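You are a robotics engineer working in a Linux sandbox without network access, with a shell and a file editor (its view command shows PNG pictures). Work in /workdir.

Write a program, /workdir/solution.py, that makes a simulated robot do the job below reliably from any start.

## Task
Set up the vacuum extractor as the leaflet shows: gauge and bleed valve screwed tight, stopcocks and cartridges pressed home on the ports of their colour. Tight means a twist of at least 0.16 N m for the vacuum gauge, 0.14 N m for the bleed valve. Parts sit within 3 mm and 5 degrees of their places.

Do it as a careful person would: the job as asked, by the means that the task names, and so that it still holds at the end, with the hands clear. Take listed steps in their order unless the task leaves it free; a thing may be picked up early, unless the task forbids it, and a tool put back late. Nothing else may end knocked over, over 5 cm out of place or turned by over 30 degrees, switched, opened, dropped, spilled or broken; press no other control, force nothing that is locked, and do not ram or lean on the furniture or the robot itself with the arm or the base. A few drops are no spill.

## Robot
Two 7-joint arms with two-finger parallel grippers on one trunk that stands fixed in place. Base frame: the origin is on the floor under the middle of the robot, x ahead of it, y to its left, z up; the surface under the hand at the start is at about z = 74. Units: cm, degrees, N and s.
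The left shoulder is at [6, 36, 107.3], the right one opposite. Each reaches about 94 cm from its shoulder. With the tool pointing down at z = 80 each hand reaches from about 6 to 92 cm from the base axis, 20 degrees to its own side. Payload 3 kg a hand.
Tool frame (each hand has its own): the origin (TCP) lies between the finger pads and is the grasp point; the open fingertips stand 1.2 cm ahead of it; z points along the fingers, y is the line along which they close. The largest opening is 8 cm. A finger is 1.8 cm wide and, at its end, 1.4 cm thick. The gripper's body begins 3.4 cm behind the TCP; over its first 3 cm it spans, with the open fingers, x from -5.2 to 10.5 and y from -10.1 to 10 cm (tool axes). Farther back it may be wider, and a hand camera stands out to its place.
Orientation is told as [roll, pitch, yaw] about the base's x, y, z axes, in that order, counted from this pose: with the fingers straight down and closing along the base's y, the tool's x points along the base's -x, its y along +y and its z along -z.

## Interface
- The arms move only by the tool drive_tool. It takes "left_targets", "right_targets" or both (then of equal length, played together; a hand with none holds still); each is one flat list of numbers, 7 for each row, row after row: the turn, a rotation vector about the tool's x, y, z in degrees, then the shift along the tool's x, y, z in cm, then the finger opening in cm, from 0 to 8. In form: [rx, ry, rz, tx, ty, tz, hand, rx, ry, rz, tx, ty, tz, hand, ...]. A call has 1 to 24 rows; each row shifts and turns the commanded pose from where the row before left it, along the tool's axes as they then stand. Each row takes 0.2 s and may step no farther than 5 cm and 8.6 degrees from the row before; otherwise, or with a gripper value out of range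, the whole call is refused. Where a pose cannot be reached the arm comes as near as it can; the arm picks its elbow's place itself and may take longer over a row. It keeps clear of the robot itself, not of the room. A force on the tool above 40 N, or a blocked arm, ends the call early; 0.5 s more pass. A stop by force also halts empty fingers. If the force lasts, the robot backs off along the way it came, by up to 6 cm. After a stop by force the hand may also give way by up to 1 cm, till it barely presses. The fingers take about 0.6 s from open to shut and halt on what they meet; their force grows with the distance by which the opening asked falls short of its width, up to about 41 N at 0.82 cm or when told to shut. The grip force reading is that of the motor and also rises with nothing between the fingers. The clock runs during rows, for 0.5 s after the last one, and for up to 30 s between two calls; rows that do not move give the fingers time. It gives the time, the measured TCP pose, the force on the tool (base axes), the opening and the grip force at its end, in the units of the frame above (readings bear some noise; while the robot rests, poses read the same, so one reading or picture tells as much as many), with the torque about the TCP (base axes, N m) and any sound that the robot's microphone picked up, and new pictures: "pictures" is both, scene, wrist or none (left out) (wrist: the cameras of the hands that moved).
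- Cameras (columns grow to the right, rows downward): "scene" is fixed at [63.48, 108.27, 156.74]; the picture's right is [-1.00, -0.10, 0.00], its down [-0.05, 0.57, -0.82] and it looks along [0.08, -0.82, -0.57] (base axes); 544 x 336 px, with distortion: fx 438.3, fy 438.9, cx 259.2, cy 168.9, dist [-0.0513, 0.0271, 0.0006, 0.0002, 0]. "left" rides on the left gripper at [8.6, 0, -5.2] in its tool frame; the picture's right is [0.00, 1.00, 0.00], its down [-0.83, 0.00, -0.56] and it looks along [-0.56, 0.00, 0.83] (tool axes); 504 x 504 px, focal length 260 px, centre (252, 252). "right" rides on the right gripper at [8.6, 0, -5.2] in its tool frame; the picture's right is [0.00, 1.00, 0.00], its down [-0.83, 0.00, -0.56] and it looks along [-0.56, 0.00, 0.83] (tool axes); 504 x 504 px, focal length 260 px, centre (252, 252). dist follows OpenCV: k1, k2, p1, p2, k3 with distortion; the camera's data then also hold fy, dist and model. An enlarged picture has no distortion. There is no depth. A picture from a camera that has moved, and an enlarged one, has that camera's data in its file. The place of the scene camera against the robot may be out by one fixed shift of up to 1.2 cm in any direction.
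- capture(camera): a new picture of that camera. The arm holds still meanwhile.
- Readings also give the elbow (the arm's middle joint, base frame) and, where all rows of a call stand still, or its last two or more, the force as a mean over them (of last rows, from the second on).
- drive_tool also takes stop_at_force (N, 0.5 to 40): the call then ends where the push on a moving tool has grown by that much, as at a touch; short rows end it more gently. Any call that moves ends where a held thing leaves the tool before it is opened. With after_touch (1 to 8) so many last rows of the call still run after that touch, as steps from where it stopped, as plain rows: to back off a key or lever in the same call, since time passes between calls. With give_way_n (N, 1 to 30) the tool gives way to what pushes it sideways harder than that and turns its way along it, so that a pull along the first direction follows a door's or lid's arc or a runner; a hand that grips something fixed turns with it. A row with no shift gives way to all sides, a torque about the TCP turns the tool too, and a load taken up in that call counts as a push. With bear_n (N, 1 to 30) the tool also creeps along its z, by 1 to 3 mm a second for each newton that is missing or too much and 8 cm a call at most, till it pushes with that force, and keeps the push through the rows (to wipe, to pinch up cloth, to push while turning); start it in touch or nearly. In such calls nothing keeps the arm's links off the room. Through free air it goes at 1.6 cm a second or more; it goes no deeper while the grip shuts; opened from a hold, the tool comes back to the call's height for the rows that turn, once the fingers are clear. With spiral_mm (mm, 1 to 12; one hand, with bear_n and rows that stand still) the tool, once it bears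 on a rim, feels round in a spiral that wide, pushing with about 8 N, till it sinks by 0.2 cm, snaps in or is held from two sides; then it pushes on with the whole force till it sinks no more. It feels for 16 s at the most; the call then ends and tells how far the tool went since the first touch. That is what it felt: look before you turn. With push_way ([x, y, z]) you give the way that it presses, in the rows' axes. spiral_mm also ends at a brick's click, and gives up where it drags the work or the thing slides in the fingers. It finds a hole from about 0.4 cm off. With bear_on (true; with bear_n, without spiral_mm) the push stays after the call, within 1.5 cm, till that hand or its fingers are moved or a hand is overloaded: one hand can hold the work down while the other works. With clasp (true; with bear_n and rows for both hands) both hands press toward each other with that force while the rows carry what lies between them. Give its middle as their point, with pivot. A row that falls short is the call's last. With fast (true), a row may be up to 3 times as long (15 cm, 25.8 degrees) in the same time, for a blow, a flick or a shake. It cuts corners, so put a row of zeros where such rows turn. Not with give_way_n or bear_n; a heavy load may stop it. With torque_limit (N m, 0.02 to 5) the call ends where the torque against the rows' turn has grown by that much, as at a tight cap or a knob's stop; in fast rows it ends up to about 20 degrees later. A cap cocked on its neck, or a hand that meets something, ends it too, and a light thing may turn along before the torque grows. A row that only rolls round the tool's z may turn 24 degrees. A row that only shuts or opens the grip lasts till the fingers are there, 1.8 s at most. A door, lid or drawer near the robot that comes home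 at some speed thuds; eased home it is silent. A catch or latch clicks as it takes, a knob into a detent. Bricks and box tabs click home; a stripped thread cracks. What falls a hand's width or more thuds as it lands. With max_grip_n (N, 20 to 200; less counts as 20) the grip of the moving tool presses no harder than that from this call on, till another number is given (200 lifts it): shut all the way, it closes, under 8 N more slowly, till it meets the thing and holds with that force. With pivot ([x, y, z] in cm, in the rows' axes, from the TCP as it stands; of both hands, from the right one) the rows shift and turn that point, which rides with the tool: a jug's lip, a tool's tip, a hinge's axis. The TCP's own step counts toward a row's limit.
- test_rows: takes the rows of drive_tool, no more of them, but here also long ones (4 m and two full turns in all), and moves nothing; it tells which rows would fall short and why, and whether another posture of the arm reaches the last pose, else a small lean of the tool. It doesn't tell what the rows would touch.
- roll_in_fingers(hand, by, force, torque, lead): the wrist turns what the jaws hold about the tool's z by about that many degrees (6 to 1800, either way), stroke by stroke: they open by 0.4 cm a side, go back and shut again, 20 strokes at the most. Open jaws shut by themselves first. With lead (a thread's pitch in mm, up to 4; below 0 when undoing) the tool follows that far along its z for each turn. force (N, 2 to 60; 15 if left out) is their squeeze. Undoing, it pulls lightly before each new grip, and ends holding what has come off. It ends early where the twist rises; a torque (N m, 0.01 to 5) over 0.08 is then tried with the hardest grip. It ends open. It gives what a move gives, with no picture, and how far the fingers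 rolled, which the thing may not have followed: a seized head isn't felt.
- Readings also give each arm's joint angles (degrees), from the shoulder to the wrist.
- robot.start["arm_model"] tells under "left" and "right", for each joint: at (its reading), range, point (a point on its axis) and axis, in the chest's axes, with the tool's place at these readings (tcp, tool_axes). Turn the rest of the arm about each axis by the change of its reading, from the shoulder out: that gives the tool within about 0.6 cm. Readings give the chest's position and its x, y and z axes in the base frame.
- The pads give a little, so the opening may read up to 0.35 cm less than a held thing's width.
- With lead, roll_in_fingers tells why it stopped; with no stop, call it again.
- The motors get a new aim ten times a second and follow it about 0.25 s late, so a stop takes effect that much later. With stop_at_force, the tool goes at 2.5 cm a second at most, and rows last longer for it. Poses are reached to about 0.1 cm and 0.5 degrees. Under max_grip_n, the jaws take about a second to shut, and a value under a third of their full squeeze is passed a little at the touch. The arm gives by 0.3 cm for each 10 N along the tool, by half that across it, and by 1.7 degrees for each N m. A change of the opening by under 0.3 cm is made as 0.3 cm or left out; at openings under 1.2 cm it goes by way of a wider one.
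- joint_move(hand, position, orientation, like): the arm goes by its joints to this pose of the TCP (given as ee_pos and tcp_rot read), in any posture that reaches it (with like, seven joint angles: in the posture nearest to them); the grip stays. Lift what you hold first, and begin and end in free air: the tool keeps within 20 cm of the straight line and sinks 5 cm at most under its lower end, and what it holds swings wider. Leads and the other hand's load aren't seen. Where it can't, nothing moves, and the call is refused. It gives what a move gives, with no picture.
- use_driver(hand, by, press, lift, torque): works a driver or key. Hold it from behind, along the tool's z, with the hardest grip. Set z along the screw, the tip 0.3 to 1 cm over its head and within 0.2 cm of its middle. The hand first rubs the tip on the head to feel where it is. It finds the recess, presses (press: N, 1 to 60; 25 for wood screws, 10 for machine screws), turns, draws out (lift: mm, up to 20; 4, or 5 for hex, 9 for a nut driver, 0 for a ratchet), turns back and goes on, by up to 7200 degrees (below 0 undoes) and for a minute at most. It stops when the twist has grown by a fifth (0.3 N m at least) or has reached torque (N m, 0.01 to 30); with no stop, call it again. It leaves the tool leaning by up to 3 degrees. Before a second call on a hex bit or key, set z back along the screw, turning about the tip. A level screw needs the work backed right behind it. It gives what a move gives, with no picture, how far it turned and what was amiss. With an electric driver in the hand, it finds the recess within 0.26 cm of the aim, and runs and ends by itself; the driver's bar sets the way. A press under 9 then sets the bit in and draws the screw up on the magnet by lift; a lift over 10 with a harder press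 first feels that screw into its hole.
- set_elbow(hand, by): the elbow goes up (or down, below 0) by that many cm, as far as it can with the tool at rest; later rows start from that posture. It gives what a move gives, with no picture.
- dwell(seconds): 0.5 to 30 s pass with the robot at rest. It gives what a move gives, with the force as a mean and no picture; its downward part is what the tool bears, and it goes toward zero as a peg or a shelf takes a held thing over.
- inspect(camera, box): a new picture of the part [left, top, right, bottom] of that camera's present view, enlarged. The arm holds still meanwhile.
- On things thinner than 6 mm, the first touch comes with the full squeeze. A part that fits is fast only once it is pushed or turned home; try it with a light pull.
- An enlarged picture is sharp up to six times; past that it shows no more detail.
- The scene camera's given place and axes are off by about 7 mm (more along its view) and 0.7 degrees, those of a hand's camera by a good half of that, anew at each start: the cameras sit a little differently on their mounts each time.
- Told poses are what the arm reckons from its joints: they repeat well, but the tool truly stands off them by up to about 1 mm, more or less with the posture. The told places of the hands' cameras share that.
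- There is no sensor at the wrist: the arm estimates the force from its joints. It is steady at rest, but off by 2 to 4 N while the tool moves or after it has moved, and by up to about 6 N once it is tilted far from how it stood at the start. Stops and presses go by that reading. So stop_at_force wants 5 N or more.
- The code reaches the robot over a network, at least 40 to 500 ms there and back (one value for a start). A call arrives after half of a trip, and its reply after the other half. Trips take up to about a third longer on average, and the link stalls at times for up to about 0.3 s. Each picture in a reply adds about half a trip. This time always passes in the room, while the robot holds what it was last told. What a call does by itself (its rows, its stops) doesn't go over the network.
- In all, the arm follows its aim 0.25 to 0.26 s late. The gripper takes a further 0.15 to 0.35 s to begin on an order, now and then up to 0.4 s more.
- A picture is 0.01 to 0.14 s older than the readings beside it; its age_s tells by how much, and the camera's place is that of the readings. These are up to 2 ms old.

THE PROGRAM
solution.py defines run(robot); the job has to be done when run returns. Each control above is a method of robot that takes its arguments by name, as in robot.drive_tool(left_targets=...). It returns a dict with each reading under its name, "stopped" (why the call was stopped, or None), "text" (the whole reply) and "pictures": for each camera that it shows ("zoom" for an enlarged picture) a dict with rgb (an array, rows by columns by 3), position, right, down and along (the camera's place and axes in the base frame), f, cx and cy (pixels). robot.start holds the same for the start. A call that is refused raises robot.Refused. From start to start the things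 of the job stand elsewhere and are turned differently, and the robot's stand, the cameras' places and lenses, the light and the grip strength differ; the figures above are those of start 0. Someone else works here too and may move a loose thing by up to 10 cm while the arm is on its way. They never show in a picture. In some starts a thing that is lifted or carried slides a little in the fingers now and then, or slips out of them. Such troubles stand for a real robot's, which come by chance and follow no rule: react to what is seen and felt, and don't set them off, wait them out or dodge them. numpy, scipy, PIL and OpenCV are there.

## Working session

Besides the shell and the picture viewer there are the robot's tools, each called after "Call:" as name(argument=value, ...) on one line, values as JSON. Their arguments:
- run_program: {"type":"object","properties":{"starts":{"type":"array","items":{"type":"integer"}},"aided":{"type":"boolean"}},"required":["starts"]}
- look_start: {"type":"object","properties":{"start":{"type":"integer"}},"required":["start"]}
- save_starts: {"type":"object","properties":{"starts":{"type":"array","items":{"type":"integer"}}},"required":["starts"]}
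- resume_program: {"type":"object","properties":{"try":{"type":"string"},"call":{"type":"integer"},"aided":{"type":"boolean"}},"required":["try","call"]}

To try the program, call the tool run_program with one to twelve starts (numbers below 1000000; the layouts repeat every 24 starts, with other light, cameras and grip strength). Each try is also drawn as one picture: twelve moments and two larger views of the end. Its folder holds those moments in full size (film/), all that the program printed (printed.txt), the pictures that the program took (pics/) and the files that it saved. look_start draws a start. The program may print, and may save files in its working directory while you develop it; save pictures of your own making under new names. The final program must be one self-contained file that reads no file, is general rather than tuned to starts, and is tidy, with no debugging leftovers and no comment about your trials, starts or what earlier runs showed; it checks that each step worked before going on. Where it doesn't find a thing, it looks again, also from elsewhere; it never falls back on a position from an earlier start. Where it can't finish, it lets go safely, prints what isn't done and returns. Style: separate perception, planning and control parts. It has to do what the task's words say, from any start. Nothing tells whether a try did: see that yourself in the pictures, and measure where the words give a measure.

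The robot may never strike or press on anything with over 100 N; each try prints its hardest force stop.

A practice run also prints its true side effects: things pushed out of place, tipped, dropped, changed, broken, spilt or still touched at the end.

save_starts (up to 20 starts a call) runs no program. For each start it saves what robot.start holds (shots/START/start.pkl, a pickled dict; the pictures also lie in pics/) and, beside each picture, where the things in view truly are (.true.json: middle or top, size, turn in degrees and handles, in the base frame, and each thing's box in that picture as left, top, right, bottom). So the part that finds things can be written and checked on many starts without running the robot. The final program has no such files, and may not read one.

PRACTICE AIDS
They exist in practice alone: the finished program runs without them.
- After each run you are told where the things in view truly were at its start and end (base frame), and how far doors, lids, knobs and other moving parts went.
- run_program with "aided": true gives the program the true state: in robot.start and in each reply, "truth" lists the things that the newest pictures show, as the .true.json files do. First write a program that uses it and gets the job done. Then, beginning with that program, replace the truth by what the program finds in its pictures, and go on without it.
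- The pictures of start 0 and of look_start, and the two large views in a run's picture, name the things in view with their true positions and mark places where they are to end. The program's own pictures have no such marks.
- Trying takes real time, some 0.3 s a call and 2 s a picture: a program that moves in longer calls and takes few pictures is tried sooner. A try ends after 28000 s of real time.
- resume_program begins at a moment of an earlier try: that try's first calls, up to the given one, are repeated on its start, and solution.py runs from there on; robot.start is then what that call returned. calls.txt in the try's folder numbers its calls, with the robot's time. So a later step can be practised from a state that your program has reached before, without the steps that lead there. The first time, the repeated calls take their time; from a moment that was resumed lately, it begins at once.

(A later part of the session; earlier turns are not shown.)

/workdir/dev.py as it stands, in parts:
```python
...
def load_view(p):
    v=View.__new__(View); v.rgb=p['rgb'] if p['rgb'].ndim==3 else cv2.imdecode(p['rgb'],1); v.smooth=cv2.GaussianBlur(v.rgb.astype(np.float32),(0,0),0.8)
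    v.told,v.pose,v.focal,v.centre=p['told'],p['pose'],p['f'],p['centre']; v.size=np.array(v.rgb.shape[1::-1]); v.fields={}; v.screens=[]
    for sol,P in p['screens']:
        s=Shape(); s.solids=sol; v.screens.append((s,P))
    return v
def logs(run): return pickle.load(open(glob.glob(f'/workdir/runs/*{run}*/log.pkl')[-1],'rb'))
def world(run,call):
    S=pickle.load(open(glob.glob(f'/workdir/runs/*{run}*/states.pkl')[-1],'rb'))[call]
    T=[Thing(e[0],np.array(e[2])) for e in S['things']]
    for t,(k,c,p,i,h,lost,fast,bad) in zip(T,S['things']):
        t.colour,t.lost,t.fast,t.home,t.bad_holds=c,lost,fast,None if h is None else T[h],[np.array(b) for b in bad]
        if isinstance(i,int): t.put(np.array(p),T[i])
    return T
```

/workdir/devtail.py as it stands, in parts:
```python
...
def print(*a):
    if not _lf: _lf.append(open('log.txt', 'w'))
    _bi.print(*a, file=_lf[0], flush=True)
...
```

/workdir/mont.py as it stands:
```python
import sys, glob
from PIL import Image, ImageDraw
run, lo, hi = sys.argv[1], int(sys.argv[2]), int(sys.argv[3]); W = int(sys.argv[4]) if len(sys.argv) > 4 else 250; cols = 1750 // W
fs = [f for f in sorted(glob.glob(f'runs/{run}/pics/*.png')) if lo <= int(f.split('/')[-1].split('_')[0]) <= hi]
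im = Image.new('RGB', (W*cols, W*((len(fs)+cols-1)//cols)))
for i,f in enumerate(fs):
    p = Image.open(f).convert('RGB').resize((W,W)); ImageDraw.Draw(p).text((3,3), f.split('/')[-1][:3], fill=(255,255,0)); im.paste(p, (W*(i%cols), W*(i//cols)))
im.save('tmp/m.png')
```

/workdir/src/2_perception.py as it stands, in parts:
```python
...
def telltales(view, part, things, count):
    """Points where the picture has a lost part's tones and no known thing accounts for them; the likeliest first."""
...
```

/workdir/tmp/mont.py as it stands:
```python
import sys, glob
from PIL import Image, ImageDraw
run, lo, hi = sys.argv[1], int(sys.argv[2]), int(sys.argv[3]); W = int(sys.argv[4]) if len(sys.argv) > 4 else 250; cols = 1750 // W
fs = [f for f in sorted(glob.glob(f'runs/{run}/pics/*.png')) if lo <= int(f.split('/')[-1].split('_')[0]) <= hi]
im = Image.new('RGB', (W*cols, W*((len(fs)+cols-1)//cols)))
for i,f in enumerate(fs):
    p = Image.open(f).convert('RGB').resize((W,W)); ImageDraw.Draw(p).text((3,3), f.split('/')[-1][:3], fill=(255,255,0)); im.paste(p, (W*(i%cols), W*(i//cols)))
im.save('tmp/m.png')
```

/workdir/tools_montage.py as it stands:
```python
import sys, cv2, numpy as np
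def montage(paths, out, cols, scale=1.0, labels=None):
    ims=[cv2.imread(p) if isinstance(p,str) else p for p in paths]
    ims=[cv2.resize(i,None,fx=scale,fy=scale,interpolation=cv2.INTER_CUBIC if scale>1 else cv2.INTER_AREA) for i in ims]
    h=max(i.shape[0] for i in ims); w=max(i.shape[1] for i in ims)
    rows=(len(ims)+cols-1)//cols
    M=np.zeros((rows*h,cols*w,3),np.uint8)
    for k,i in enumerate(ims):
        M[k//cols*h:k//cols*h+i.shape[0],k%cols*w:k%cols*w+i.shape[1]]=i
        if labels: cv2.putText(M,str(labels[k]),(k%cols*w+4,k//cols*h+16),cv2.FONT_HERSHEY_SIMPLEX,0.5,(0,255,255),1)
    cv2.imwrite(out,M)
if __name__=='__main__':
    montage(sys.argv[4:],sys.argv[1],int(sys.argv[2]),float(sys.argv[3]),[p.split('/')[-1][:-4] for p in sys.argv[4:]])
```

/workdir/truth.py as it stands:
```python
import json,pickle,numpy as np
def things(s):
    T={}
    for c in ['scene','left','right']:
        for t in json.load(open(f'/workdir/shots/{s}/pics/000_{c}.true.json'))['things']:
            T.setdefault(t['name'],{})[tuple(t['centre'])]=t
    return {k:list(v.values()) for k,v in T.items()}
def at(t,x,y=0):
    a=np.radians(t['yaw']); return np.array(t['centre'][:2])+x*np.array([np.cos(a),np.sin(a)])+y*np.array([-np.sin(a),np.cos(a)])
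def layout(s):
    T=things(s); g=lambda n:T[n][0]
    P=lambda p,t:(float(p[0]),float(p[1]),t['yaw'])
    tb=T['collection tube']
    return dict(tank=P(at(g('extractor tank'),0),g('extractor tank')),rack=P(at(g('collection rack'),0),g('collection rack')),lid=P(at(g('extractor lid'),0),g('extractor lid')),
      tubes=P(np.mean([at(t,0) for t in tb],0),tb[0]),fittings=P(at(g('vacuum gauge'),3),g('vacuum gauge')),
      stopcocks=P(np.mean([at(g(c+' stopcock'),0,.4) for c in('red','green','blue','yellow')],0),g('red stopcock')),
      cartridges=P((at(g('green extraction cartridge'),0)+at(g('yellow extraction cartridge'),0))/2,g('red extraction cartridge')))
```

```bash
cd /workdir && for r in 101 107 110; do echo "=== $r"; grep -v "^    drive\|!short" runs/057_start$r/log.txt | grep -n "" | sed -n '/== find/,$p' | cut -c1-230 | head -46; done
```

```text
=== 101
35:== find gauge call 89 t 222 real 303 cpu 33
36:  lost at (68.45 14.25 92.23 | yaw -110.44 tilt 0.34)
37:  [22] locate tank 0.82 (66.08 3.91 73.97 | yaw -110.37 tilt 0.04) change [ 0.04  0.07 -0.03] rot [0.   0.01 0.02] 
38:  [23] perched gauge 0.04 (69.68 13.76 87.39 | yaw -110.42 tilt 0.45) off [ 0.04  0.06 -0.03]
39:  [25] telltales gauge [[56.2, 18.8, 75.0], [56.2, 22.2, 75.0], [68.2, 27.8, 75.0]]
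40:  [26] settle gauge False (58.32 19.30 75.52 | dir 176 tilt 85.7) [(0.35, 86, np.float64(-0.28)), (0.33, 86, np.float64(-0.09)), (0.32, 64, np.float64(0.37))]
41:  [28] settle gauge False (58.60 21.76 75.25 | dir 176 tilt 80.1) [(0.35, 80, np.float64(-0.34)), (0.35, 80, np.float64(-0.22)), (0.34, 80, np.float64(-0.31))]
42:  [30] settle gauge True (68.00 27.19 77.91 | dir 28 tilt 179.7) [(0.51, 180, np.float64(0.02)), (0.51, 180, np.float64(0.02)), (0.51, 180, np.float64(0.03))]
43:  FOUND gauge on None mid [68.  27.2 76. ] (68.00 27.19 77.91 | dir 28 tilt 179.7) truth [([67.9, 27.2, 75.9], -170.0, 180)]
44:  rescue left lean [  -9.   12.    0. -144.] hold [ 0.47 -0.34  1.9 ] axis in tool [0.26 0.   0.96] 4.75 cpu 2
45:  [32] measure gauge 0.51 (68.05 27.24 77.92 | yaw -0.01 tilt 179.79) change [0.06 0.05 0.  ] rot [-0.07  0.07 -0.01] 
46:    grasp gauge o 3.89 call 125
47:  [33] measure_held gauge 0.53 (68.10 27.25 81.87 | yaw 0.23 tilt 179.94) change [ 0.   -0.01  0.02] rot [-0.06 -0.1  -0.23] 
48:  lay left [66.  42.  77.1] [-53.   9.   0.  80.] (66.30 43.97 77.18 | dir -100 tilt 110.6) cpu 2
49:== find gauge call 133 t 403 real 617 cpu 107
50:  lost at (66.31 44.03 77.26 | yaw -163.90 tilt 110.70)
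51:  [34] locate fitting holder 0.67 (73.64 34.28 74.01 | yaw -96.87 tilt 0.01) change [ 0.04  0.06 -0.02] rot [-0.   -0.02 -0.02] 
52:  [35] perched gauge 0.06 (73.98 37.24 74.53 | yaw -96.85 tilt 0.77) off [-0.02 -0.02 -0.08]
53:  [37] telltales gauge [[61.5, 36.5, 75.0], [57.0, 36.5, 75.0], [77.2, 30.2, 75.0]]
54:  [38] settle gauge False (59.67 33.27 75.76 | dir 86 tilt 88.2) [(0.38, 88, np.float64(-0.18)), (0.36, 88, np.float64(-0.17)), (0.31, 88, np.float64(-0.33))]
55:  [40] settle gauge False (57.47 33.33 75.72 | dir 86 tilt 83.6) [(0.37, 84, np.float64(-0.17)), (0.36, 84, np.float64(-0.17)), (0.34, 81, np.float64(-0.47))]
56:  [42] settle gauge False (74.47 31.80 74.13 | dir 8 tilt 60.5) [(0.35, 61, np.float64(-0.62)), (0.34, 60, np.float64(-0.13)), (0.33, 61, np.float64(-0.08))]
57:  [44] telltales gauge [[61.5, 36.5, 75.0], [57.2, 36.8, 75.0], [77.0, 29.8, 75.0]]
58:  [45] telltales gauge [[62.0, 35.8, 75.0], [54.5, 22.5, 75.0], [54.5, 18.8, 75.0]]
59:  [46] settle gauge False (51.51 20.44 74.99 | dir -4 tilt 50.4) [(0.33, 50, np.float64(0.63)), (0.31, 123, np.float64(0.81)), (0.31, 123, np.float64(-0.57))]
60:  [48] settle gauge False (58.17 16.48 75.33 | dir 176 tilt 82.5) [(0.34, 82, np.float64(-0.35)), (0.32, 78, np.float64(-0.17)), (0.29, 51, np.float64(0.72))]
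61:  [50] telltales gauge [[77.2, 29.8, 75.0], [57.2, 36.8, 75.0], [61.2, 36.5, 75.0]]
62:  [51] telltales gauge [[56.2, 22.0, 75.0], [76.2, 27.2, 75.0], [56.2, 25.5, 75.0]]
63:  [52] settle gauge False (57.51 22.18 77.81 | dir 176 tilt 106.3) [(0.29, 106, np.float64(0.88)), (0.29, 106, np.float64(1.18)), (0.28, 106, np.float64(0.37))]
64:  [54] settle gauge False (75.64 25.54 73.37 | dir 8 tilt 57.4) [(0.28, 57, np.float64(-1.23)), (0.27, 57, np.float64(1.33)), (0.27, 57, np.float64(1.74))]
65:  [56] settle gauge False (58.77 24.21 75.46 | dir 176 tilt 81.0) [(0.35, 81, np.float64(-0.17)), (0.35, 81, np.float64(-0.19)), (0.34, 81, np.float64(-0.24))]
66:  [58] telltales gauge [[62.0, 35.8, 75.0], [86.2, 30.0, 75.0], [77.2, 39.2, 75.0]]
67:  [59] settle gauge False (80.60 26.02 76.01 | dir 8 tilt 101.9) [(0.2, 102, np.float64(-0.68)), (0.14, 75, np.float64(-1.49)), (0.09, 97, np.float64(-1.91))]
68:  [61] settle gauge False (75.97 37.05 73.94 | dir 7 tilt 56.2) [(0.19, 56, np.float64(-0.6)), (0.16, 85, np.float64(-0.34)), (0.16, 54, np.float64(-0.58))]
69:  [63] telltales gauge [[54.5, 26.5, 75.0], [54.5, 22.8, 75.0], [69.7, 13.5, 88.9]]
70:  [64] settle gauge False (50.96 23.91 76.46 | dir -4 tilt 97.9) [(0.33, 98, np.float64(0.01)), (0.32, 58, np.float64(-0.5)), (0.31, 58, np.float64(-0.5))]
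71:  [66] settle gauge False (70.25 11.73 91.38 | dir 65 tilt 91.6) [(0.21, 92, np.float64(0.95)), (0.19, 88, np.float64(0.15)), (0.18, 65, np.float64(1.03))]
72:  [68] telltales gauge [[66.1, -5.3, 86.8], [64.7, -7.4, 86.8], [81.2, -13.8, 75.0]]
73:  [69] settle gauge False (68.98 -8.11 90.35 | dir 160 tilt 109.1) [(0.28, 109, np.float64(0.74)), (0.26, 73, np.float64(-0.82)), (0.25, 109, np.float64(0.02))]
74:  [71] settle gauge False (61.51 -11.54 86.31 | dir 70 tilt 83.8) [(0.16, 84, np.float64(-0.18)), (0.11, 81, np.float64(-0.3)), (0.1, 81, np.float64(-0.3))]
75:  [73] settle gauge False (78.56 -15.66 74.06 | dir -10 tilt 60.4) [(0.32, 60, np.float64(-0.68)), (0.32, 60, np.float64(-0.01)), (0.31, 60, np.float64(-0.66))]
76:  NOT FOUND gauge on None mid [66.  42.2 76.6] (66.31 44.03 77.26 | dir -100 tilt 110.7) truth [([67.7, 45.2, 75.5], -112.0, 54)]
77:RESULT FAIL gauge ution.py", line 2232, in _in
78:    mark(self, str(part)); _inst(self, part, *a); DONE.append(part)
79:                           ~~~~~^^^^^^^^^^^^^^^^
80:  File "solution.py", line 1972, in install
=== 107
47:== find valve call 111 t 336 real 446 cpu 40
48:  lost at (69.72 -4.50 92.36 | yaw -100.34 tilt 0.96)
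49:  [28] locate tank 0.86 (68.09 4.88 73.96 | yaw -70.51 tilt 0.01) change [ 0.07 -0.01  0.01] rot [-0.   -0.01  0.17] 
50:  [29] perched valve 0.17 (71.29 -5.01 86.60 | yaw -70.64 tilt 0.90) off [-0.22 -0.13 -0.8 ]
51:  [31] telltales valve [[58.5, -6.2, 75.0], [68.6, 2.6, 88.3], [69.8, -0.8, 88.3]]
52:  [32] settle valve True (56.02 -6.94 74.59 | dir 17 tilt 68.8) [(0.48, 69, np.float64(0.14)), (0.47, 69, np.float64(0.16)), (0.46, 69, np.float64(0.16))]
53:  FOUND valve on None mid [57.7 -6.4 75.3] (56.02 -6.94 74.59 | dir 17 tilt 68.8) truth [([57.7, -6.3, 75.1], -78.0, 68)]
54:  rescue left lean [  4. -14.   0.  17.] hold [-0.2  -0.04  2.87] axis in tool [-0.99 -0.   -0.11] 3.25 cpu 1
55:  [34] measure valve 0.37 (55.76 -6.88 74.59 | yaw -10.05 tilt 68.78) change [-0.27  0.01 -0.  ] rot [ 0.   -0.01  0.56] 
56:    grasp valve o 2.44 call 136
57:  [35] measure_held valve 0.46 (56.37 -6.60 78.20 | yaw -5.01 tilt 63.32) change [-0.56  0.05  0.65] rot [-0.06 -5.46 -0.41] 
58:  lay left [69.  42.  75.8] [  4.  11.   0. -20.] (66.76 42.90 75.30 | dir -20 tilt 90.3) cpu 2
59:== find valve call 144 t 434 real 635 cpu 74
60:  lost at (66.83 42.81 75.11 | yaw -109.52 tilt 90.02)
61:  [36] telltales valve [[69.0, 42.0, 75.0], [62.0, 14.0, 75.0], [67.0, 15.8, 75.0]]
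62:  [37] settle valve False (66.50 42.98 75.26 | dir -19 tilt 89.0) [(0.38, 89, np.float64(0.05)), (0.37, 86, np.float64(0.15)), (0.36, 40, np.float64(-0.7))]
63:  [39] settle valve False (63.53 13.55 76.57 | dir 172 tilt 90.1) [(0.24, 90, np.float64(-0.3)), (0.22, 90, np.float64(-0.3)), (0.18, 19, np.float64(-0.3))]
64:  [41] settle valve False (65.69 14.51 77.12 | dir 75 tilt 90.1) [(0.22, 90, np.float64(-0.29)), (0.21, 90, np.float64(-0.31)), (0.2, 90, np.float64(-0.3))]
65:  [43] telltales valve [[69.0, 42.0, 75.0], [77.1, 44.0, 77.8], [80.3, 29.8, 77.8]]
66:  [44] settle valve False (78.27 43.24 80.84 | dir 149 tilt 164.3) [(0.25, 164, np.float64(-0.72)), (0.23, 176, np.float64(-1.11)), (0.21, 164, np.float64(-0.73))]
67:  [46] settle valve False (80.51 29.29 80.74 | dir 83 tilt 168.7) [(0.24, 169, np.float64(-0.51)), (0.23, 170, np.float64(-0.6)), (0.23, 170, np.float64(-0.61))]
68:  [48] telltales valve [[69.0, 42.0, 75.0], [71.5, 28.2, 75.0], [70.8, 24.8, 75.0]]
69:  [49] settle valve False (68.36 28.95 73.72 | dir 7 tilt 66.9) [(0.15, 67, np.float64(-0.73)), (0.09, 64, np.float64(-0.23)), (0.06, 121, np.float64(-0.32))]
70:  [51] settle valve False (67.21 24.61 73.93 | dir -18 tilt 71.2) [(0.34, 71, np.float64(-0.58)), (0.29, 72, np.float64(-0.6)), (0.27, 114, np.float64(-0.52))]
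71:  [53] telltales valve [[69.0, 42.0, 75.0], [76.2, 43.1, 75.7], [76.9, 39.7, 75.7]]
72:  [54] settle valve False (79.60 44.20 75.37 | dir -169 tilt 82.2) [(0.46, 82, np.float64(-1.8)), (0.46, 82, np.float64(-1.8)), (0.43, 121, np.float64(-1.49))]
73:  [56] settle valve False (80.45 41.13 75.26 | dir -169 tilt 90.0) [(0.51, 90, np.float64(-1.8)), (0.19, 79, np.float64(-1.96)), (0.19, 79, np.float64(-1.96))]
74:  [58] telltales valve [[78.5, 30.0, 75.0], [78.0, 33.5, 75.0], [80.8, 27.2, 75.0]]
75:  [59] settle valve False (81.54 30.78 77.42 | dir -169 tilt 108.7) [(0.3, 109, np.float64(-1.24)), (0.12, 9, np.float64(0.02)), (0.1, 30, np.float64(0.3))]
76:  [61] settle valve False (80.98 31.83 77.68 | dir -169 tilt 113.8) [(0.29, 114, np.float64(-1.08)), (0.29, 114, np.float64(-1.07)), (0.21, 79, np.float64(-1.92))]
77:  [63] settle valve False (80.69 28.50 77.47 | dir -114 tilt 173.1) [(0.23, 173, np.float64(-1.74)), (0.21, 74, np.float64(-1.71)), (0.17, 69, np.float64(-1.74))]
78:  [65] telltales valve [[68.2, 42.5, 75.0], [76.0, 43.0, 75.0], [77.8, 34.0, 75.0]]
79:  [66] telltales valve [[69.2, 22.0, 75.0], [70.5, 25.5, 75.0], [66.0, 10.2, 88.1]]
80:  [67] settle valve False (66.65 23.49 74.61 | dir -15 tilt 68.0) [(0.15, 68, np.float64(0.17)), (0.12, 160, np.float64(-0.16)), (0.11, 79, np.float64(0.43))]
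81:  [69] settle valve False (68.14 8.76 88.58 | dir -161 tilt 58.5) [(0.25, 59, np.float64(0.8)), (0.16, 75, np.float64(0.37)), (0.14, 32, np.float64(0.85))]
82:  [71] telltales valve [[63.0, 23.8, 75.0], [66.5, 14.2, 75.0], [65.8, 21.5, 75.0]]
83:  [72] settle valve False (61.88 21.86 75.58 | dir 91 tilt 86.9) [(0.3, 87, np.float64(0.22)), (0.11, 91, np.float64(-0.08)), (0.11, 174, np.float64(0.12))]
84:  [74] settle valve False (66.89 11.47 76.15 | dir 93 tilt 89.4) [(0.18, 89, np.float64(-0.01)), (0.16, 89, np.float64(-0.41)), (0.15, 90, np.float64(-0.13))]
85:  [76] settle valve False (66.72 14.75 74.91 | dir 97 tilt 42.6) [(0.4, 43, np.float64(-0.38)), (0.39, 18, np.float64(-0.5)), (0.31, 46, np.float64(-0.49))]
86:  NOT FOUND valve on None mid [68.6 42.2 75.1] (66.83 42.81 75.11 | dir -19 tilt 90.0) truth [([68.1, 42.3, 75.3], -109.0, 90)]
87:RESULT FAIL valve ution.py", line 2232, in _in
88:    mark(self, str(part)); _inst(self, part, *a); DONE.append(part)
89:                           ~~~~~^^^^^^^^^^^^^^^^
90:  File "solution.py", line 1972, in install
91:    self.make_ready(part, seat)
92:    ~~~~~~~~~~~~~~~^^^^^^^^^^^^
=== 110
36:== find gauge call 91 t 216 real 304 cpu 37
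37:  lost at (64.29 14.03 92.40 | yaw -110.59 tilt 0.40)
38:  [23] locate tank 0.74 (62.95 5.03 73.98 | yaw -110.18 tilt 0.02) change [0.03 0.02 0.01] rot [0.01 0.01 0.01] 
39:  [24] perched gauge 0.04 (66.52 14.75 87.57 | yaw -110.14 tilt 1.27) off [-0.02 -0.02  0.15]
40:  [26] telltales gauge [[61.8, 22.0, 75.0], [66.2, 21.2, 75.0], [95.8, 21.2, 75.0]]
41:  [27] settle gauge False (63.28 22.77 77.59 | dir 170 tilt 111.6) [(0.32, 112, np.float64(0.04)), (0.31, 112, np.float64(0.08)), (0.29, 76, np.float64(-0.47))]
42:  [29] settle gauge False (63.72 22.89 76.11 | dir -10 tilt 93.9) [(0.41, 94, np.float64(-0.17)), (0.41, 94, np.float64(-0.01)), (0.32, 94, np.float64(-0.64))]
43:  [31] settle gauge False (98.51 18.99 76.75 | dir -177 tilt 85.9) [(0.38, 86, np.float64(0.94)), (0.34, 94, np.float64(0.43)), (0.22, 86, np.float64(1.87))]
44:  [33] telltales gauge [[62.0, 22.0, 75.0], [66.2, 21.0, 75.0], [69.6, 14.7, 86.9]]
45:  [34] settle gauge False (66.85 14.31 88.12 | dir -17 tilt 90.7) [(0.29, 91, np.float64(-0.61)), (0.29, 91, np.float64(-0.65)), (0.26, 92, np.float64(-0.49))]
46:  [36] telltales gauge [[66.5, 21.0, 75.0], [56.0, 15.5, 75.0], [69.9, 15.1, 87.0]]
47:  [37] settle gauge False (56.58 13.85 76.38 | dir 180 tilt 74.1) [(0.21, 74, np.float64(1.03)), (0.21, 74, np.float64(1.04)), (0.09, 72, np.float64(0.68))]
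48:  [39] telltales gauge [[83.0, 23.5, 75.0], [61.5, 24.2, 75.0], [65.5, 42.5, 75.0]]
49:  [40] settle gauge False (80.00 26.23 74.40 | dir 2 tilt 65.1) [(0.34, 65, np.float64(-0.55)), (0.29, 65, np.float64(-0.58)), (0.23, 93, np.float64(0.11))]
50:  [42] settle gauge False (58.86 27.13 74.28 | dir -10 tilt 50.1) [(0.35, 50, np.float64(-0.17)), (0.3, 50, np.float64(-0.17)), (0.3, 50, np.float64(-0.16))]
51:  [44] settle gauge False (66.02 39.56 76.51 | dir 80 tilt 97.0) [(0.32, 97, np.float64(-0.17)), (0.3, 97, np.float64(-0.17)), (0.3, 97, np.float64(-0.17))]
52:  [46] telltales gauge [[67.5, 28.2, 75.0], [82.8, 27.5, 75.0], [63.8, 7.3, 87.7]]
53:  [47] settle gauge False (63.39 25.09 76.55 | dir -10 tilt 78.5) [(0.5, 79, np.float64(-0.18)), (0.5, 78, np.float64(-0.2)), (0.42, 78, np.float64(-0.21))]
54:  [49] settle gauge False (80.45 26.43 75.98 | dir 2 tilt 92.7) [(0.22, 93, np.float64(-0.15)), (0.22, 93, np.float64(-0.2)), (0.18, 173, np.float64(0.25))]
55:  [51] settle gauge False (63.43 6.37 86.14 | dir -20 tilt 62.6) [(0.28, 63, np.float64(-0.36)), (0.28, 63, np.float64(-0.26)), (0.28, 63, np.float64(-0.36))]
56:  [53] telltales gauge [[82.8, 22.8, 75.0], [83.2, 26.2, 75.0], [64.0, 7.0, 87.7]]
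57:  [54] telltales gauge [[66.2, 6.5, 75.0], [65.2, 3.0, 75.0], [63.2, 0.0, 75.0]]
58:  [55] settle gauge False (63.21 4.69 77.03 | dir -20 tilt 107.5) [(0.21, 108, np.float64(-0.5)), (0.2, 108, np.float64(-0.3)), (0.2, 108, np.float64(-0.3))]
59:  [57] settle gauge False (62.87 2.41 78.42 | dir -21 tilt 107.6) [(0.25, 108, np.float64(-0.3)), (0.24, 108, np.float64(-0.3)), (0.23, 108, np.float64(-0.48))]
60:  [59] settle gauge False (63.94 -1.19 74.97 | dir 144 tilt 59.7) [(0.28, 60, np.float64(-0.48)), (0.27, 60, np.float64(-0.5)), (0.26, 60, np.float64(-0.5))]
61:  [61] telltales gauge [[62.2, -6.8, 87.0], [63.8, -9.2, 75.0], [62.8, -12.8, 75.0]]
62:  [62] settle gauge False (59.10 -10.52 89.25 | dir 68 tilt 93.5) [(0.19, 94, np.float64(0.52)), (0.16, 93, np.float64(0.07)), (0.16, 93, np.float64(-0.02))]
63:  [64] settle gauge False (60.33 -10.74 76.81 | dir 56 tilt 90.1) [(0.25, 90, np.float64(-0.3)), (0.19, 88, np.float64(-0.02)), (0.19, 89, np.float64(-0.03))]
64:  [66] settle gauge False (61.06 -13.80 78.52 | dir -1 tilt 90.3) [(0.13, 90, np.float64(0.5)), (0.13, 90, np.float64(0.28)), (0.13, 90, np.float64(0.24))]
65:  NOT FOUND gauge on None mid [64.3 14.  94.3] (64.29 14.03 92.40 | dir 164 tilt 0.4) truth [([64.3, 14.1, 88.6], -111.0, 0)]
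66:RESULT FAIL gauge ution.py", line 2232, in _in
67:    mark(self, str(part)); _inst(self, part, *a); DONE.append(part)
68:                           ~~~~~^^^^^^^^^^^^^^^^
69:  File "solution.py", line 1972, in install
70:    self.make_ready(part, seat)
71:    ~~~~~~~~~~~~~~~^^^^^^^^^^^^
72:  File "solution.py", line 2000, in make_ready
73:    self.find(part, seat)
74:    ~~~~~~~~~^^^^^^^^^^^^
75:  File "solution.py", line 2175, in _f
76:    try: _find(self, part, seat)
77:         ~~~~~^^^^^^^^^^^^^^^^^^
78:  File "solution.py", line 1684, in find
79:    raise Impasse(f"the {part} is not to be found")
80:<run_path>.Impasse: the gauge is not to be found
81:
```

```bash
cd /workdir && sed -n 322,446p src/2_perception.py; sed -n 90,140p devtail.py; cat tmp/b_lid.py; ls tmp/*.py
```

```text
    return np.hstack(columns), (targets - points).ravel() / 0.15


HUES = {"red": 2, "yellow": 46, "green": 145, "blue": 225}


def hue_masks(rgb):
    """For each strong colour, the pixels that have it."""
    hue, saturation, value = cv2.split(cv2.cvtColor(np.float32(rgb) / 255, cv2.COLOR_RGB2HSV))
    return {name: (saturation > 0.36) & (value > 0.1) & (np.abs(wrap(hue - own)) < 25) for name, own in HUES.items()}


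def colour_name(colours):
    """The name of the strong colour that most of the samples have, or None."""
    if len(colours) == 0:
        return None
    votes = {name: mask.mean() for name, mask in hue_masks(colours[None]).items()}
    name = max(votes, key=votes.get)
    return name if votes[name] > 0.4 else None


def ring_colour(view, pose, x, z, radius):
    return colour_name(view.colours(apply(pose, Shape().ring(x, 0, z, radius).points)))


# For each small part: the height of its most telling patch, that patch's tones beside the part's colour,
# and the tilts in which the part comes to rest on the bench.
TELLTALE = {"tube": (8.15, ("white",), (0, 90, 180)), "gauge": (2.4, ("white", "yellow"), (50, 90, 180)),
            "valve": (2.6, ("black",), (69, 180)), "stopcock": (2.3, (), (90, 180)),
            "cartridge": (5.7, (), (87, 180))}


# The height and the radius of the ring on which a part shows its colour; the gauge's stem is of yellow brass.
COLOURED = {"stopcock": (3.1, 0.5), "cartridge": (5.7, 0.7), "gauge": (0.9, 0.4)}


def part_colour(view, part, pose):
    return ring_colour(view, pose, 0, *COLOURED[part.kind])


def colour_fits(views, part, pose):
    """Tells that no picture shows another colour there than the part's own, if it has one."""
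    return part.colour is None or all(part_colour(view, part, pose) in (None, part.colour) for view in views)


def telltales(view, part, things, count):
    """Points where the picture has a lost part's tones and no known thing accounts for them; the likeliest first."""
    x, y = np.meshgrid(np.arange(FRONT + 1, BACK + 2, 0.25), np.arange(-60, 60, 0.25))
    points = np.dstack([x, y, np.full(x.shape, BENCH + 1)])
    pixels = np.float32(view.project(points))
    rgb = cv2.remap(view.smooth, pixels, None, cv2.INTER_LINEAR, borderMode=cv2.BORDER_REPLICATE)
    grey = rgb.mean(2)
    around = cv2.medianBlur(np.uint8(grey), 61) + 1.0
    patch, ground = (cv2.morphologyEx(grey, cv2.MORPH_OPEN, np.ones((size, size), np.uint8)) for size in (4, 17))
    masks = {**hue_masks(rgb), "black": grey < 0.55 * around,
             "white": np.clip(3 * (patch / np.maximum(ground, around) - 1.08), 0, 1)}
    weight = np.max([masks[tone] for tone in TELLTALE[part.kind][1] or (part.colour,)], axis=0).astype(np.float32)
    weight *= ((pixels > 0) & (pixels < view.size - 1)).all(2)
    marked = weight > 0
    supports = [thing for thing in things if thing.kind in (*STOCK, "lid")]
    blind = view.screens[:1] + screens_of(thing for thing in things if thing not in supports)
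    weight[marked] *= np.where(hidden(points[marked], view.eye, screens_of(supports), 0.2), 0.2, 1)
    weight[marked] *= ~hidden(points[marked], view.eye, blind, 0.35)
    distance = np.hypot(x - part.pose[0, 3], y - part.pose[1, 3])
    weight = cv2.GaussianBlur(weight, (0, 0), 2.5) / (1 + (distance / 25) ** 2)
    found = []
    while len(found) < count and weight.max() > 0.025:
        best = points[np.unravel_index(weight.argmax(), weight.shape)]
        weight[np.linalg.norm(points - best, axis=2) < 3.5] = 0
        ray = np.linspace(best, view.eye, 60)
        found.append(ray[np.argmin(hidden(ray, view.eye, screens_of(supports), 0.0))])
    return found


def refine(views, shape, guesses, height, spins=(0,), axes=np.eye(3)):
    """Agreement and pose of the fit from each rough guess at a thing that may lie in any way."""
    for guess in guesses:
        near = candidates(views, shape, tipped(guess, height, (0, 4, 8), 4, spins), (0.2, 0.2, 0.4), (0.1, 0.1, 0.2),
                          1, axes)
        yield best_fit(views, shape, near, LOOSE, 0.25, guess @ frame(0, 0, height))


def fit_fallen(views, part, point, eye):
    """Agreements and poses of a small part whose telling patch lies on the line from the point to the eye."""
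    height, _, rests = TELLTALE[part.kind]
    ray = (eye - point) / np.linalg.norm(eye - point)
    axes = Rotation.align_vectors([ray], [(0, 0, 1)])[0].as_matrix().T
    skin, span = part.shape.skin(), 2 if part.kind == "gauge" else 1
    spins = (0, 90, 180, 270) if part.shape.lever else (0,)
    guesses = []
    for tilts, step, depth, count in ((rests, 6, 0, 3), (range(0, 181, 15), 15, part.shape.height / 3, 6)):
        poses = tipped(frame(*point) @ frame(0, 0, -height), height, tilts, step, spins)
        poses = [moved(pose, ray * (depth + (point[2] - 1 - apply(pose, skin)[:, 2].min()) / ray[2])) for pose in poses]
        guesses += candidates(views, part.shape, poses, (span, span, depth + 0.3), (0.2, 0.2, 0.3), count, axes, 20)
    return refine(views, part.shape, guesses, height, axes=axes)


# The angles by which the long parts may come to rest rolled about their length.
ROLLS = {"lid": (0, 20, -20), "rack": (0, 20, -20, 45, -45, 75, -75, 106, -106)}


def fit_askew(views, shape, guesses):
    """Agreements and poses of a long part that lies within about 1 cm and 10 degrees of one of the guesses."""
    middle = shape.height / 2
    near = [candidates(views, shape, tipped(guess, middle, (0, 5, 10), 5, (-4, 0, 4)), (0.8, 0.8, 1.2), 0.4)[0]
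            for guess in guesses]
    return sorted(refine(views, shape, near, middle, (0, -2, 2)), key=first, reverse=True)


def search_askew(views, part):
    """Agreements and poses of a long part that has come down near its last place, perhaps on top of something."""
    shape, skin, guesses = part.shape, part.shape.skin(1.0), []
    for roll in ROLLS[part.kind]:
        rolled = turn(roll, 0, 0) @ frame(z=-shape.height / 2)
        poses = [upright(part.pose) @ turn(0, 0, yaw) @ turn(0, pitch, 0) @ rolled
                 for yaw in range(-88, 89, 8) for pitch in (0, 10, -10, 20, -20, 32, -32)]
        poses = [raised(pose, BENCH + 6 - apply(pose, skin)[:, 2].min()) for pose in poses]
        guesses += candidates(views, shape, poses, (14, 14, 6), 1.2, 3, alike=25)
    return fit_askew(views, shape, guesses)


def fit_perched(views, part, spot):
    """Agreement and pose of a part that stands at a spot, however it is turned there."""
    rough = candidates(views, part.shape, [spot], (0.3, 0.3, 0.8), 0.1, 2)
    return best_fit(views, part.shape, [spot, *rough], (0.3, 0.3, 0.4, 2, 2, 10), 0.2)
    t = _time.process_time(); tool = _pl(kind, grip, side, things, start)
    print('  lay', side, tool[:3, 3].round(1), split(tool, side).round(0), pl(tool @ grip), 'cpu %.0f' % (_time.process_time() - t)); return tool
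_call = Arm.call
def _c(self, control, **a):
    s = _call(self, control, **a)
    if s or control != 'drive_tool' or self.readings.get('heard'): say(self, '    ' + control[:5] + ' ' + str({k: v for k, v in a.items() if 'targets' not in k and k not in ('hand', 'push_way')}) + ' ' + str(self.readings.get('fingers rolled', '') if control != 'drive_tool' else ''))
    self.readings.pop('heard', None)
    return s
Arm.call = _c
_mv = Arm.move
def _m(self, *goals, **k):
    _mv(self, *goals, **k); d, a = apart(self.pose, goals[-1])
    if d > 0.9 or a > 2.5: print('    !short %.2f cm %.1f deg' % (d, a), goals[-1][:3, 3].round(1), split(goals[-1], self.side).round(0), 'margin %.1f' % reach_margin(goals[-1], self.side), self.readings['text'][:200].replace('\n', ' '))
Arm.move = _m
_gr = Arm.grasp
def _g(self, thing, *a):
    try: _gr(self, thing, *a)
    finally: print('    grasp', thing, 'o', self.opening, 'call', NCALL[0])
Arm.grasp = _g
_ins = Job.insert
def _i(self, arm, part, seat, *a):
    try: _ins(self, arm, part, seat, *a)
    finally: print('    inserted', seat.base, ps(inv(seat.pose) @ part.pose), 'lean %.0f' % np.linalg.norm(split(arm.pose, arm.side)[:3]), 'yaw %.0f' % split(arm.pose, arm.side)[3], 'o', arm.opening)
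Job.insert = _i
class Counted:
    def __init__(s, robot): s.r = robot; s.start = robot.start; s.Refused = robot.Refused
    def __getattr__(s, n):
        def f(**k): NCALL[0] += 1; return getattr(s.r, n)(**k)
        return f
def state_of(J):
    idx = lambda c: J.things.index(c) if c in J.things else (c.side if c is not None else None)
    return dict(things=[(t.kind, t.colour, t.pose.round(5).tolist(), idx(t.carrier), idx(t.home), t.lost, t.fast, [h.round(4).tolist() for h in t.bad_holds]) for t in J.things], arms=[(a.correction.tolist(), a.jaws, a.width) for a in J.arms.values()], ports=J.ports, done=[J.things.index(t) for t in DONE], call=NCALL[0])
DONE = []
def load_state(J, S):
    J.things = [Thing(e[0], np.array(e[2])) for e in S['things']]
    for t, (k, c, p, i, h, lost, fast, bad) in zip(J.things, S['things']):
        t.colour, t.lost, t.fast, t.home, t.bad_holds = c, lost, fast, None if h is None else J.things[h], [np.array(b) for b in bad]
        if i is not None: t.put(np.array(p), J.arms[i] if isinstance(i, str) else J.things[i])
    for a, (c, j, w) in zip(J.arms.values(), S['arms']): a.correction, a.jaws, a.width = np.array(c), j, w
    J.ports = S['ports']; DONE[:] = [J.things[i] for i in S['done']]; NCALL[0] = S['call']
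_T0 = _time.time(); STATES = {}
def mark(J, name):
    print('== %s call %d t %.0f real %.0f cpu %.0f' % (name, NCALL[0], J.arms['left'].readings['time'], _time.time() - _T0, _time.process_time()))
    STATES[NCALL[0]] = state_of(J); _pk.dump(STATES, open('states.pkl', 'wb'))
_inst = Job.install
def _in(self, part, *a):
    if part in DONE: return
    mark(self, str(part)); _inst(self, part, *a); DONE.append(part)
Job.install = _in
_dt = Job.draw_tank
def _d(self): mark(self, 'tank'); return _dt(self)

DROPS = {}
_ms = Job.measure_seat
def _ms2(self, arm, seat):
    part = arm.load[0]
    if part in DROPS and seat.base.kind == 'lid':
        dx, dy = DROPS.pop(part)
        arm.feel(*[moved(arm.pose, seat.base.pose[:3, :3] @ (dx, dy, -1.2))] * 2, step=0.5, stop_at_force=6)
        arm.call('drive_tool', **{arm.side + '_targets': [0.0] * 6 + [arm.width + 1] + [0.0] * 6 + [arm.width + 1] + [0.0] * 6 + [arm.width + 1]})
        print('!! FORCED DROP', part, ps(part.pose))
        arm.rise(3); arm.grip(0)
    return _ms(self, arm, seat)
Job.measure_seat = _ms2

def run(robot):
    J = Job(Counted(robot)); rng = np.random.default_rng(int(abs(robot.start['left_ee_pos'][0]) * 1000) + 5)
    mode = ('gs', 'vs', 'ss')[int(rng.integers(3))]; print('MODE', mode)
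    def attempt(part, x, z, drop):
        if drop: DROPS[part] = (-np.sign(x) * rng.uniform(0, 2), rng.choice([-1, 1]) * rng.uniform(0.8, 1.8))
        try: J.mount(part, x, z); print('RESULT ok', part, 'drop' if drop else ''); return True
        except Exception:
            print('RESULT FAIL', part, _tb.format_exc()[-600:]); raise
    try:
        J.find_things(); J.fit_lid()
        for kind, x in BOSSES.items(): attempt(J.the(kind), x, BOSS_TOP - STEM, kind[0] in mode)
        cocks = sorted(J.every('stopcock'), key=lambda part: J.ports[part.colour])
        chosen = rng.choice(4, mode.count('s'), replace=False)
        for i, part in enumerate(cocks[:max(chosen) + 1]): attempt(part, J.ports[part.colour], STOPCOCK_FOOT, i in chosen)
        print('DONE')
    except Exception:
        print(_tb.format_exc()[-300:])
    J.leave(); mark(J, 'end'); dump()
tmp/5_job_old.py
tmp/a1.py
tmp/a2.py
tmp/a3.py
tmp/b1.py
tmp/b2.py
tmp/b3.py
tmp/b5.py
tmp/b6.py
tmp/b7.py
tmp/b9.py
tmp/b_drop.py
tmp/b_hook.py
tmp/b_lid.py
tmp/b_rows.py
tmp/b_slip.py
tmp/b_tank.py
tmp/b_twist.py
tmp/cal.py
tmp/cal2.py
tmp/e1.py
tmp/e2.py
tmp/e3.py
tmp/e4.py
tmp/e5.py
tmp/e6.py
tmp/final_045.py
tmp/final_055.py
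tmp/final_056.py
tmp/lsdrops.py
tmp/mont.py
tmp/r1.py
tmp/sub.py
tmp/t_204.py
tmp/t_g.py
tmp/t_g2.py
tmp/t_g3.py
tmp/t_held.py
tmp/t_lid.py
tmp/t_long.py
tmp/t_long2.py
tmp/t_r.py
tmp/t_spin.py
tmp/t_spin2.py
tmp/t_spin3.py
tmp/t_spin4.py
tmp/t_spin5.py
tmp/t_spin6.py
tmp/t_spin7.py
tmp/t_tank.py
tmp/t_x.py
tmp/x1.py
```

```bash
cd /workdir && sed -n '/def settle_on/,/return bool/p' src/5_job.py; python mont.py runs/057_start101 37 38 600 && cp tmp/m.png tmp/m101.png; python - <<'E'
from dev import *
ims=[]
for run,idx in (('057_start101',(37,44,58)),('057_start110',(26,33,36)),('057_start107',(36,37,38))):
    L=logs(run)
    for i in idx:
        v=load_view(L[i]); im=cv2.convertScaleAbs(v.rgb[...,::-1],alpha=1.2)
        im=cv2.resize(im,(520,520)); cv2.putText(im,f'{run[-3:]} {i}',(5,20),0,0.7,(0,0,255),2); ims.append(im)
cv2.imwrite('tmp/m.png',np.vstack([np.hstack(ims[i:i+3]) for i in (0,3,6)]))
E
```

```text
    def settle_on(self, part, views, fits):
        """Takes the best of the fits, given as (agreement, pose), that can be the part; tells whether there is one."""
        solid = [thing for thing in self.others(part) if thing is not part.home]
        options = []
        for mark, pose in fits:
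            skin = apply(pose, part.shape.skin())
            over_bench = skin[skin[:, 0] >= min(FRONT, np.median(skin[:, 0]))]
            sunk = max(0, -0.12 - clearance(over_bench, solid, from_above=False))
            if part.kind in COLOURED:
                mark += 0.1 * any(part_colour(view, part, pose) == (part.colour or "yellow") for view in views)
            if mark > LIKELY.get(part.kind, 0.44) and sunk < 0.33 and colour_fits(views, part, pose):
                options.append((sunk / 2 - mark, pose))
        if options:
            part.pose = cheapest(options)[1]
        return bool(options)Traceback (most recent call last):
    fh = fp.fileno()
         ^^^^^^^^^
AttributeError: '_idat' object has no attribute 'fileno'

During handling of the above exception, another exception occurred:

Traceback (most recent call last):
  File "/workdir/mont.py", line 8, in <module>
    im.save('tmp/m.png')
    ~~~~~~~^^^^^^^^^^^^^
ValueError: cannot write empty image
```

View /workdir/tmp/m.png

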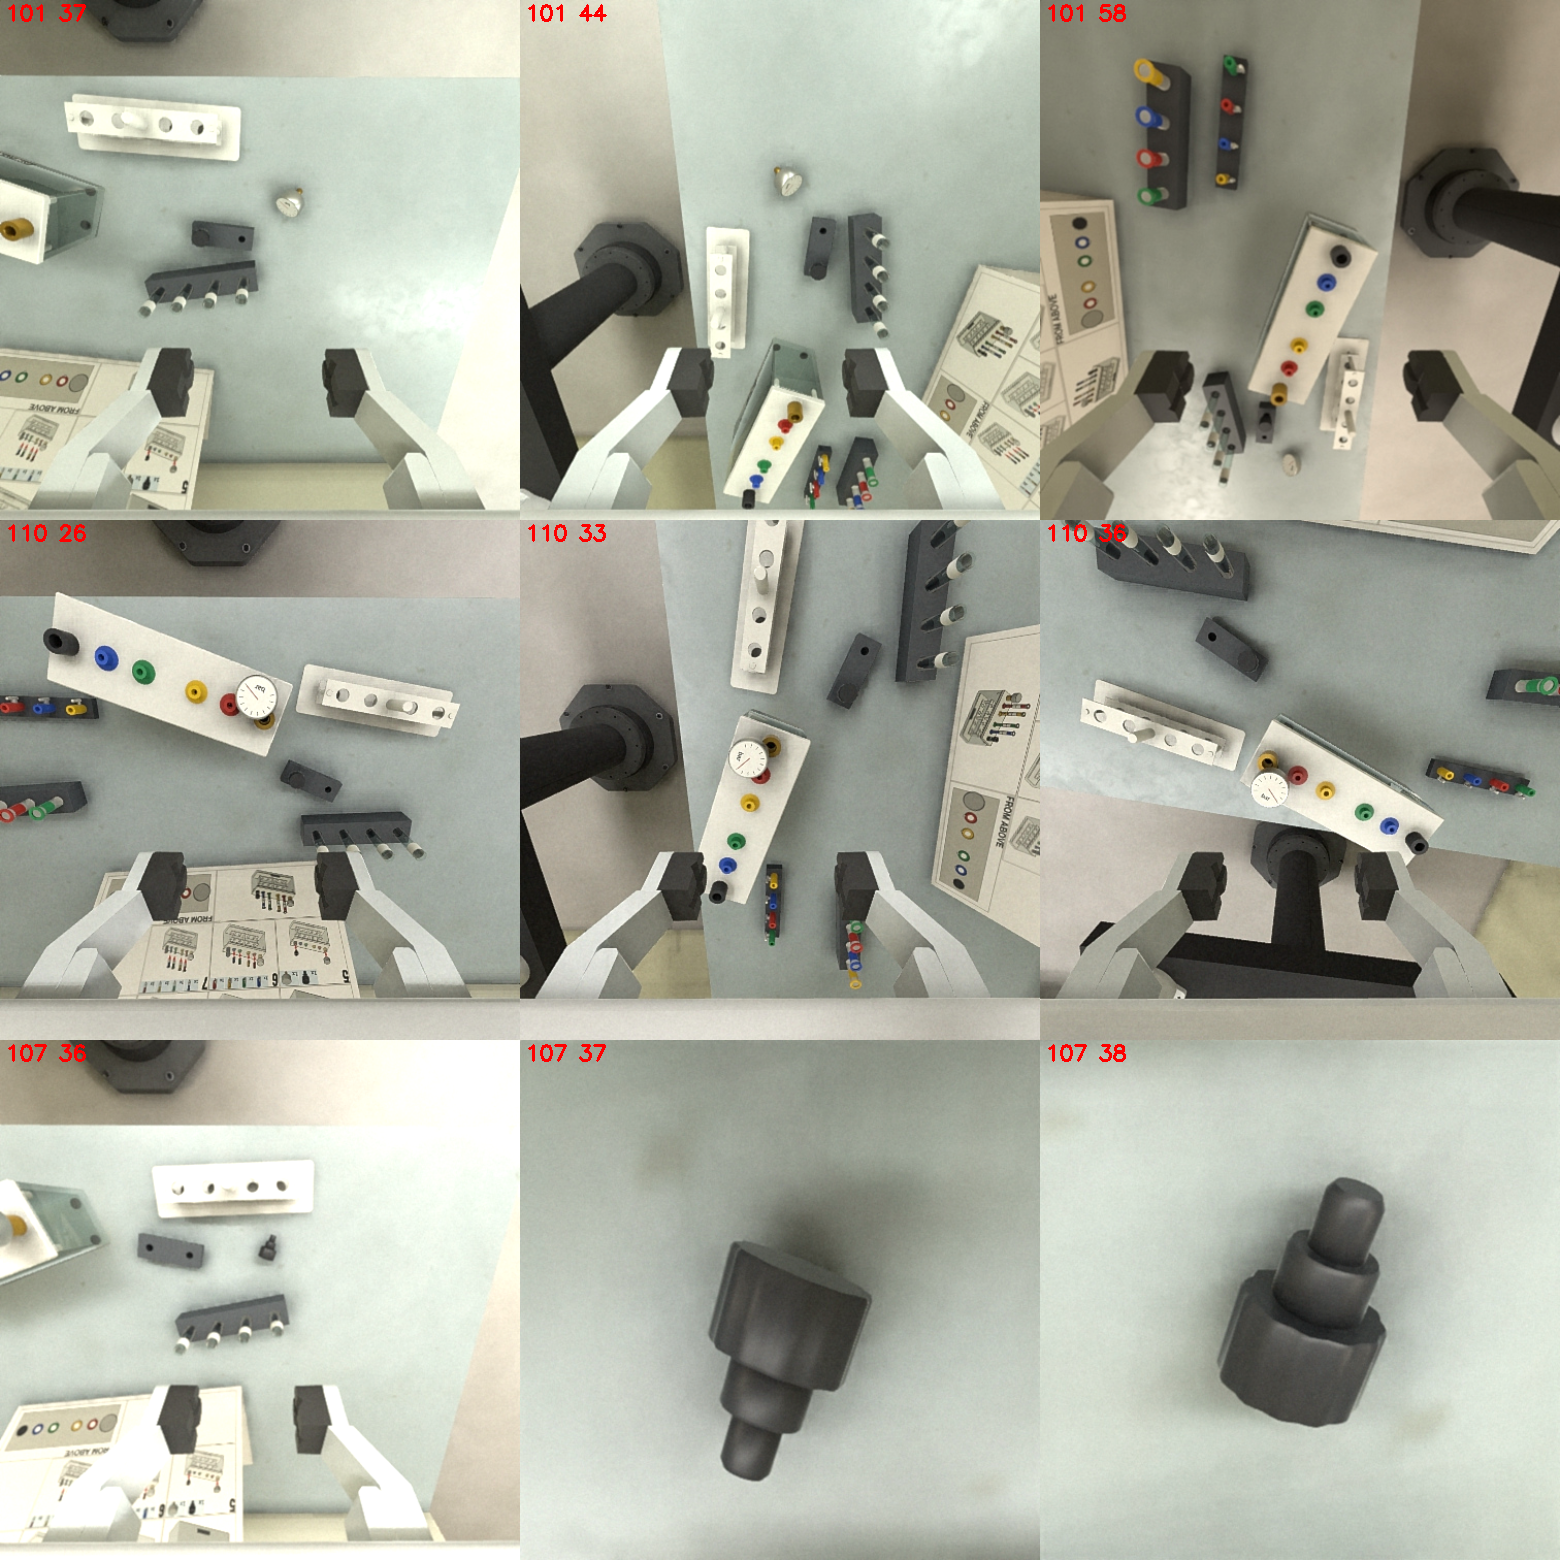

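```bash
cd /workdir && cat > tmp/t_tt.py <<'E'
from dev import *
import sys,re
for run,call,idx,truth in (('057_start101',133,(37,44,45,50,51),(67.7,45.2)),('057_start101',89,(25,),(67.9,27.2)),('057_start110',91,(26,33,36),(64.3,14.1))):
    L=logs(run); T=world(run,call); part=[t for t in T if t.kind=='gauge'][0]
    things=[t for t in T if t is not part]
    for i in idx:
        v=load_view(L[i]); r=telltales(v,part,things,12)
        d=[round(float(np.linalg.norm(p[:2]-truth)),1) for p in r]
        print(run,i,d)
E
python tmp/t_tt.py; grep -h "^== find\|FOUND" runs/0[2-5]*/log.txt | grep FOUND | awk '{print $1,$2,$3}' | sort | uniq -c | sort -rn | head -20; grep -h "slipped" runs/04[35]*/printed.txt runs/05[56]*/printed.txt runs/03[89]*/printed.txt 2>/dev/null | sed -E 's/(red|yellow|green|blue) //' | sort | uniq -c
```

```text
057_start101 37 [10.7, 13.8, 17.7, 31.9, 28.6, 19.7, 22.7, 16.7, 1.2, 28.5, 30.3, 31.6]
057_start101 44 [10.7, 13.4, 18.0, 27.4, 1.2, 23.7, 20.6, 16.6, 64.7, 40.0, 28.4, 30.9]
057_start101 45 [11.0, 26.3, 29.6, 18.7, 31.6, 31.2, 69.7, 33.9, 66.2, 38.1, 21.1, 30.6]
057_start101 50 [18.2, 13.4, 10.8, 1.1, 15.3, 24.0, 20.6, 16.6, 31.1, 28.9, 29.0, 31.4]
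057_start101 51 [25.9, 19.9, 22.8, 31.8, 23.2, 21.5, 31.8, 30.9, 33.4, 65.5, 39.1, 36.5]
057_start101 25 [14.4, 12.7, 0.7, 14.1, 48.4, 16.5, 13.5, 20.1, 11.4, 51.7, 14.5, 9.1]
057_start110 26 [8.3, 7.4, 32.2, 1.2, 5.4, 6.0, 5.3, 6.0, 7.6, 19.6, 28.0, 22.7]
057_start110 33 [8.2, 7.2, 5.3, 5.1, 5.6, 32.3, 2.6, 0.1, 19.6, 6.0, 8.0, 16.5]
057_start110 36 [7.2, 8.4, 8.3, 5.7, 5.2, 5.9, 2.9, 6.2, 27.7, 7.9, 19.8, 14.2]
     66 FOUND yellow stopcock
     64 FOUND red stopcock
     42 FOUND blue stopcock
     38 FOUND gauge on
     34 FOUND valve on
     23 FOUND red cartridge
     21 FOUND rack on
     21 FOUND green stopcock
     17 FOUND lid on
     14 FOUND tube on
      7 NOT FOUND rack
      4 NOT FOUND lid
      4 FOUND yellow cartridge
      3 NOT FOUND gauge
      3 FOUND green cartridge
      2 NOT FOUND valve
      1 NOT FOUND yellow
      1 NOT FOUND tube
      2 the gauge slipped in the fingers
      1 the lid slipped in the fingers
      1 the rack slipped in the fingers
      4 the stopcock slipped in the fingers
      2 the tank slipped in the fingers
```

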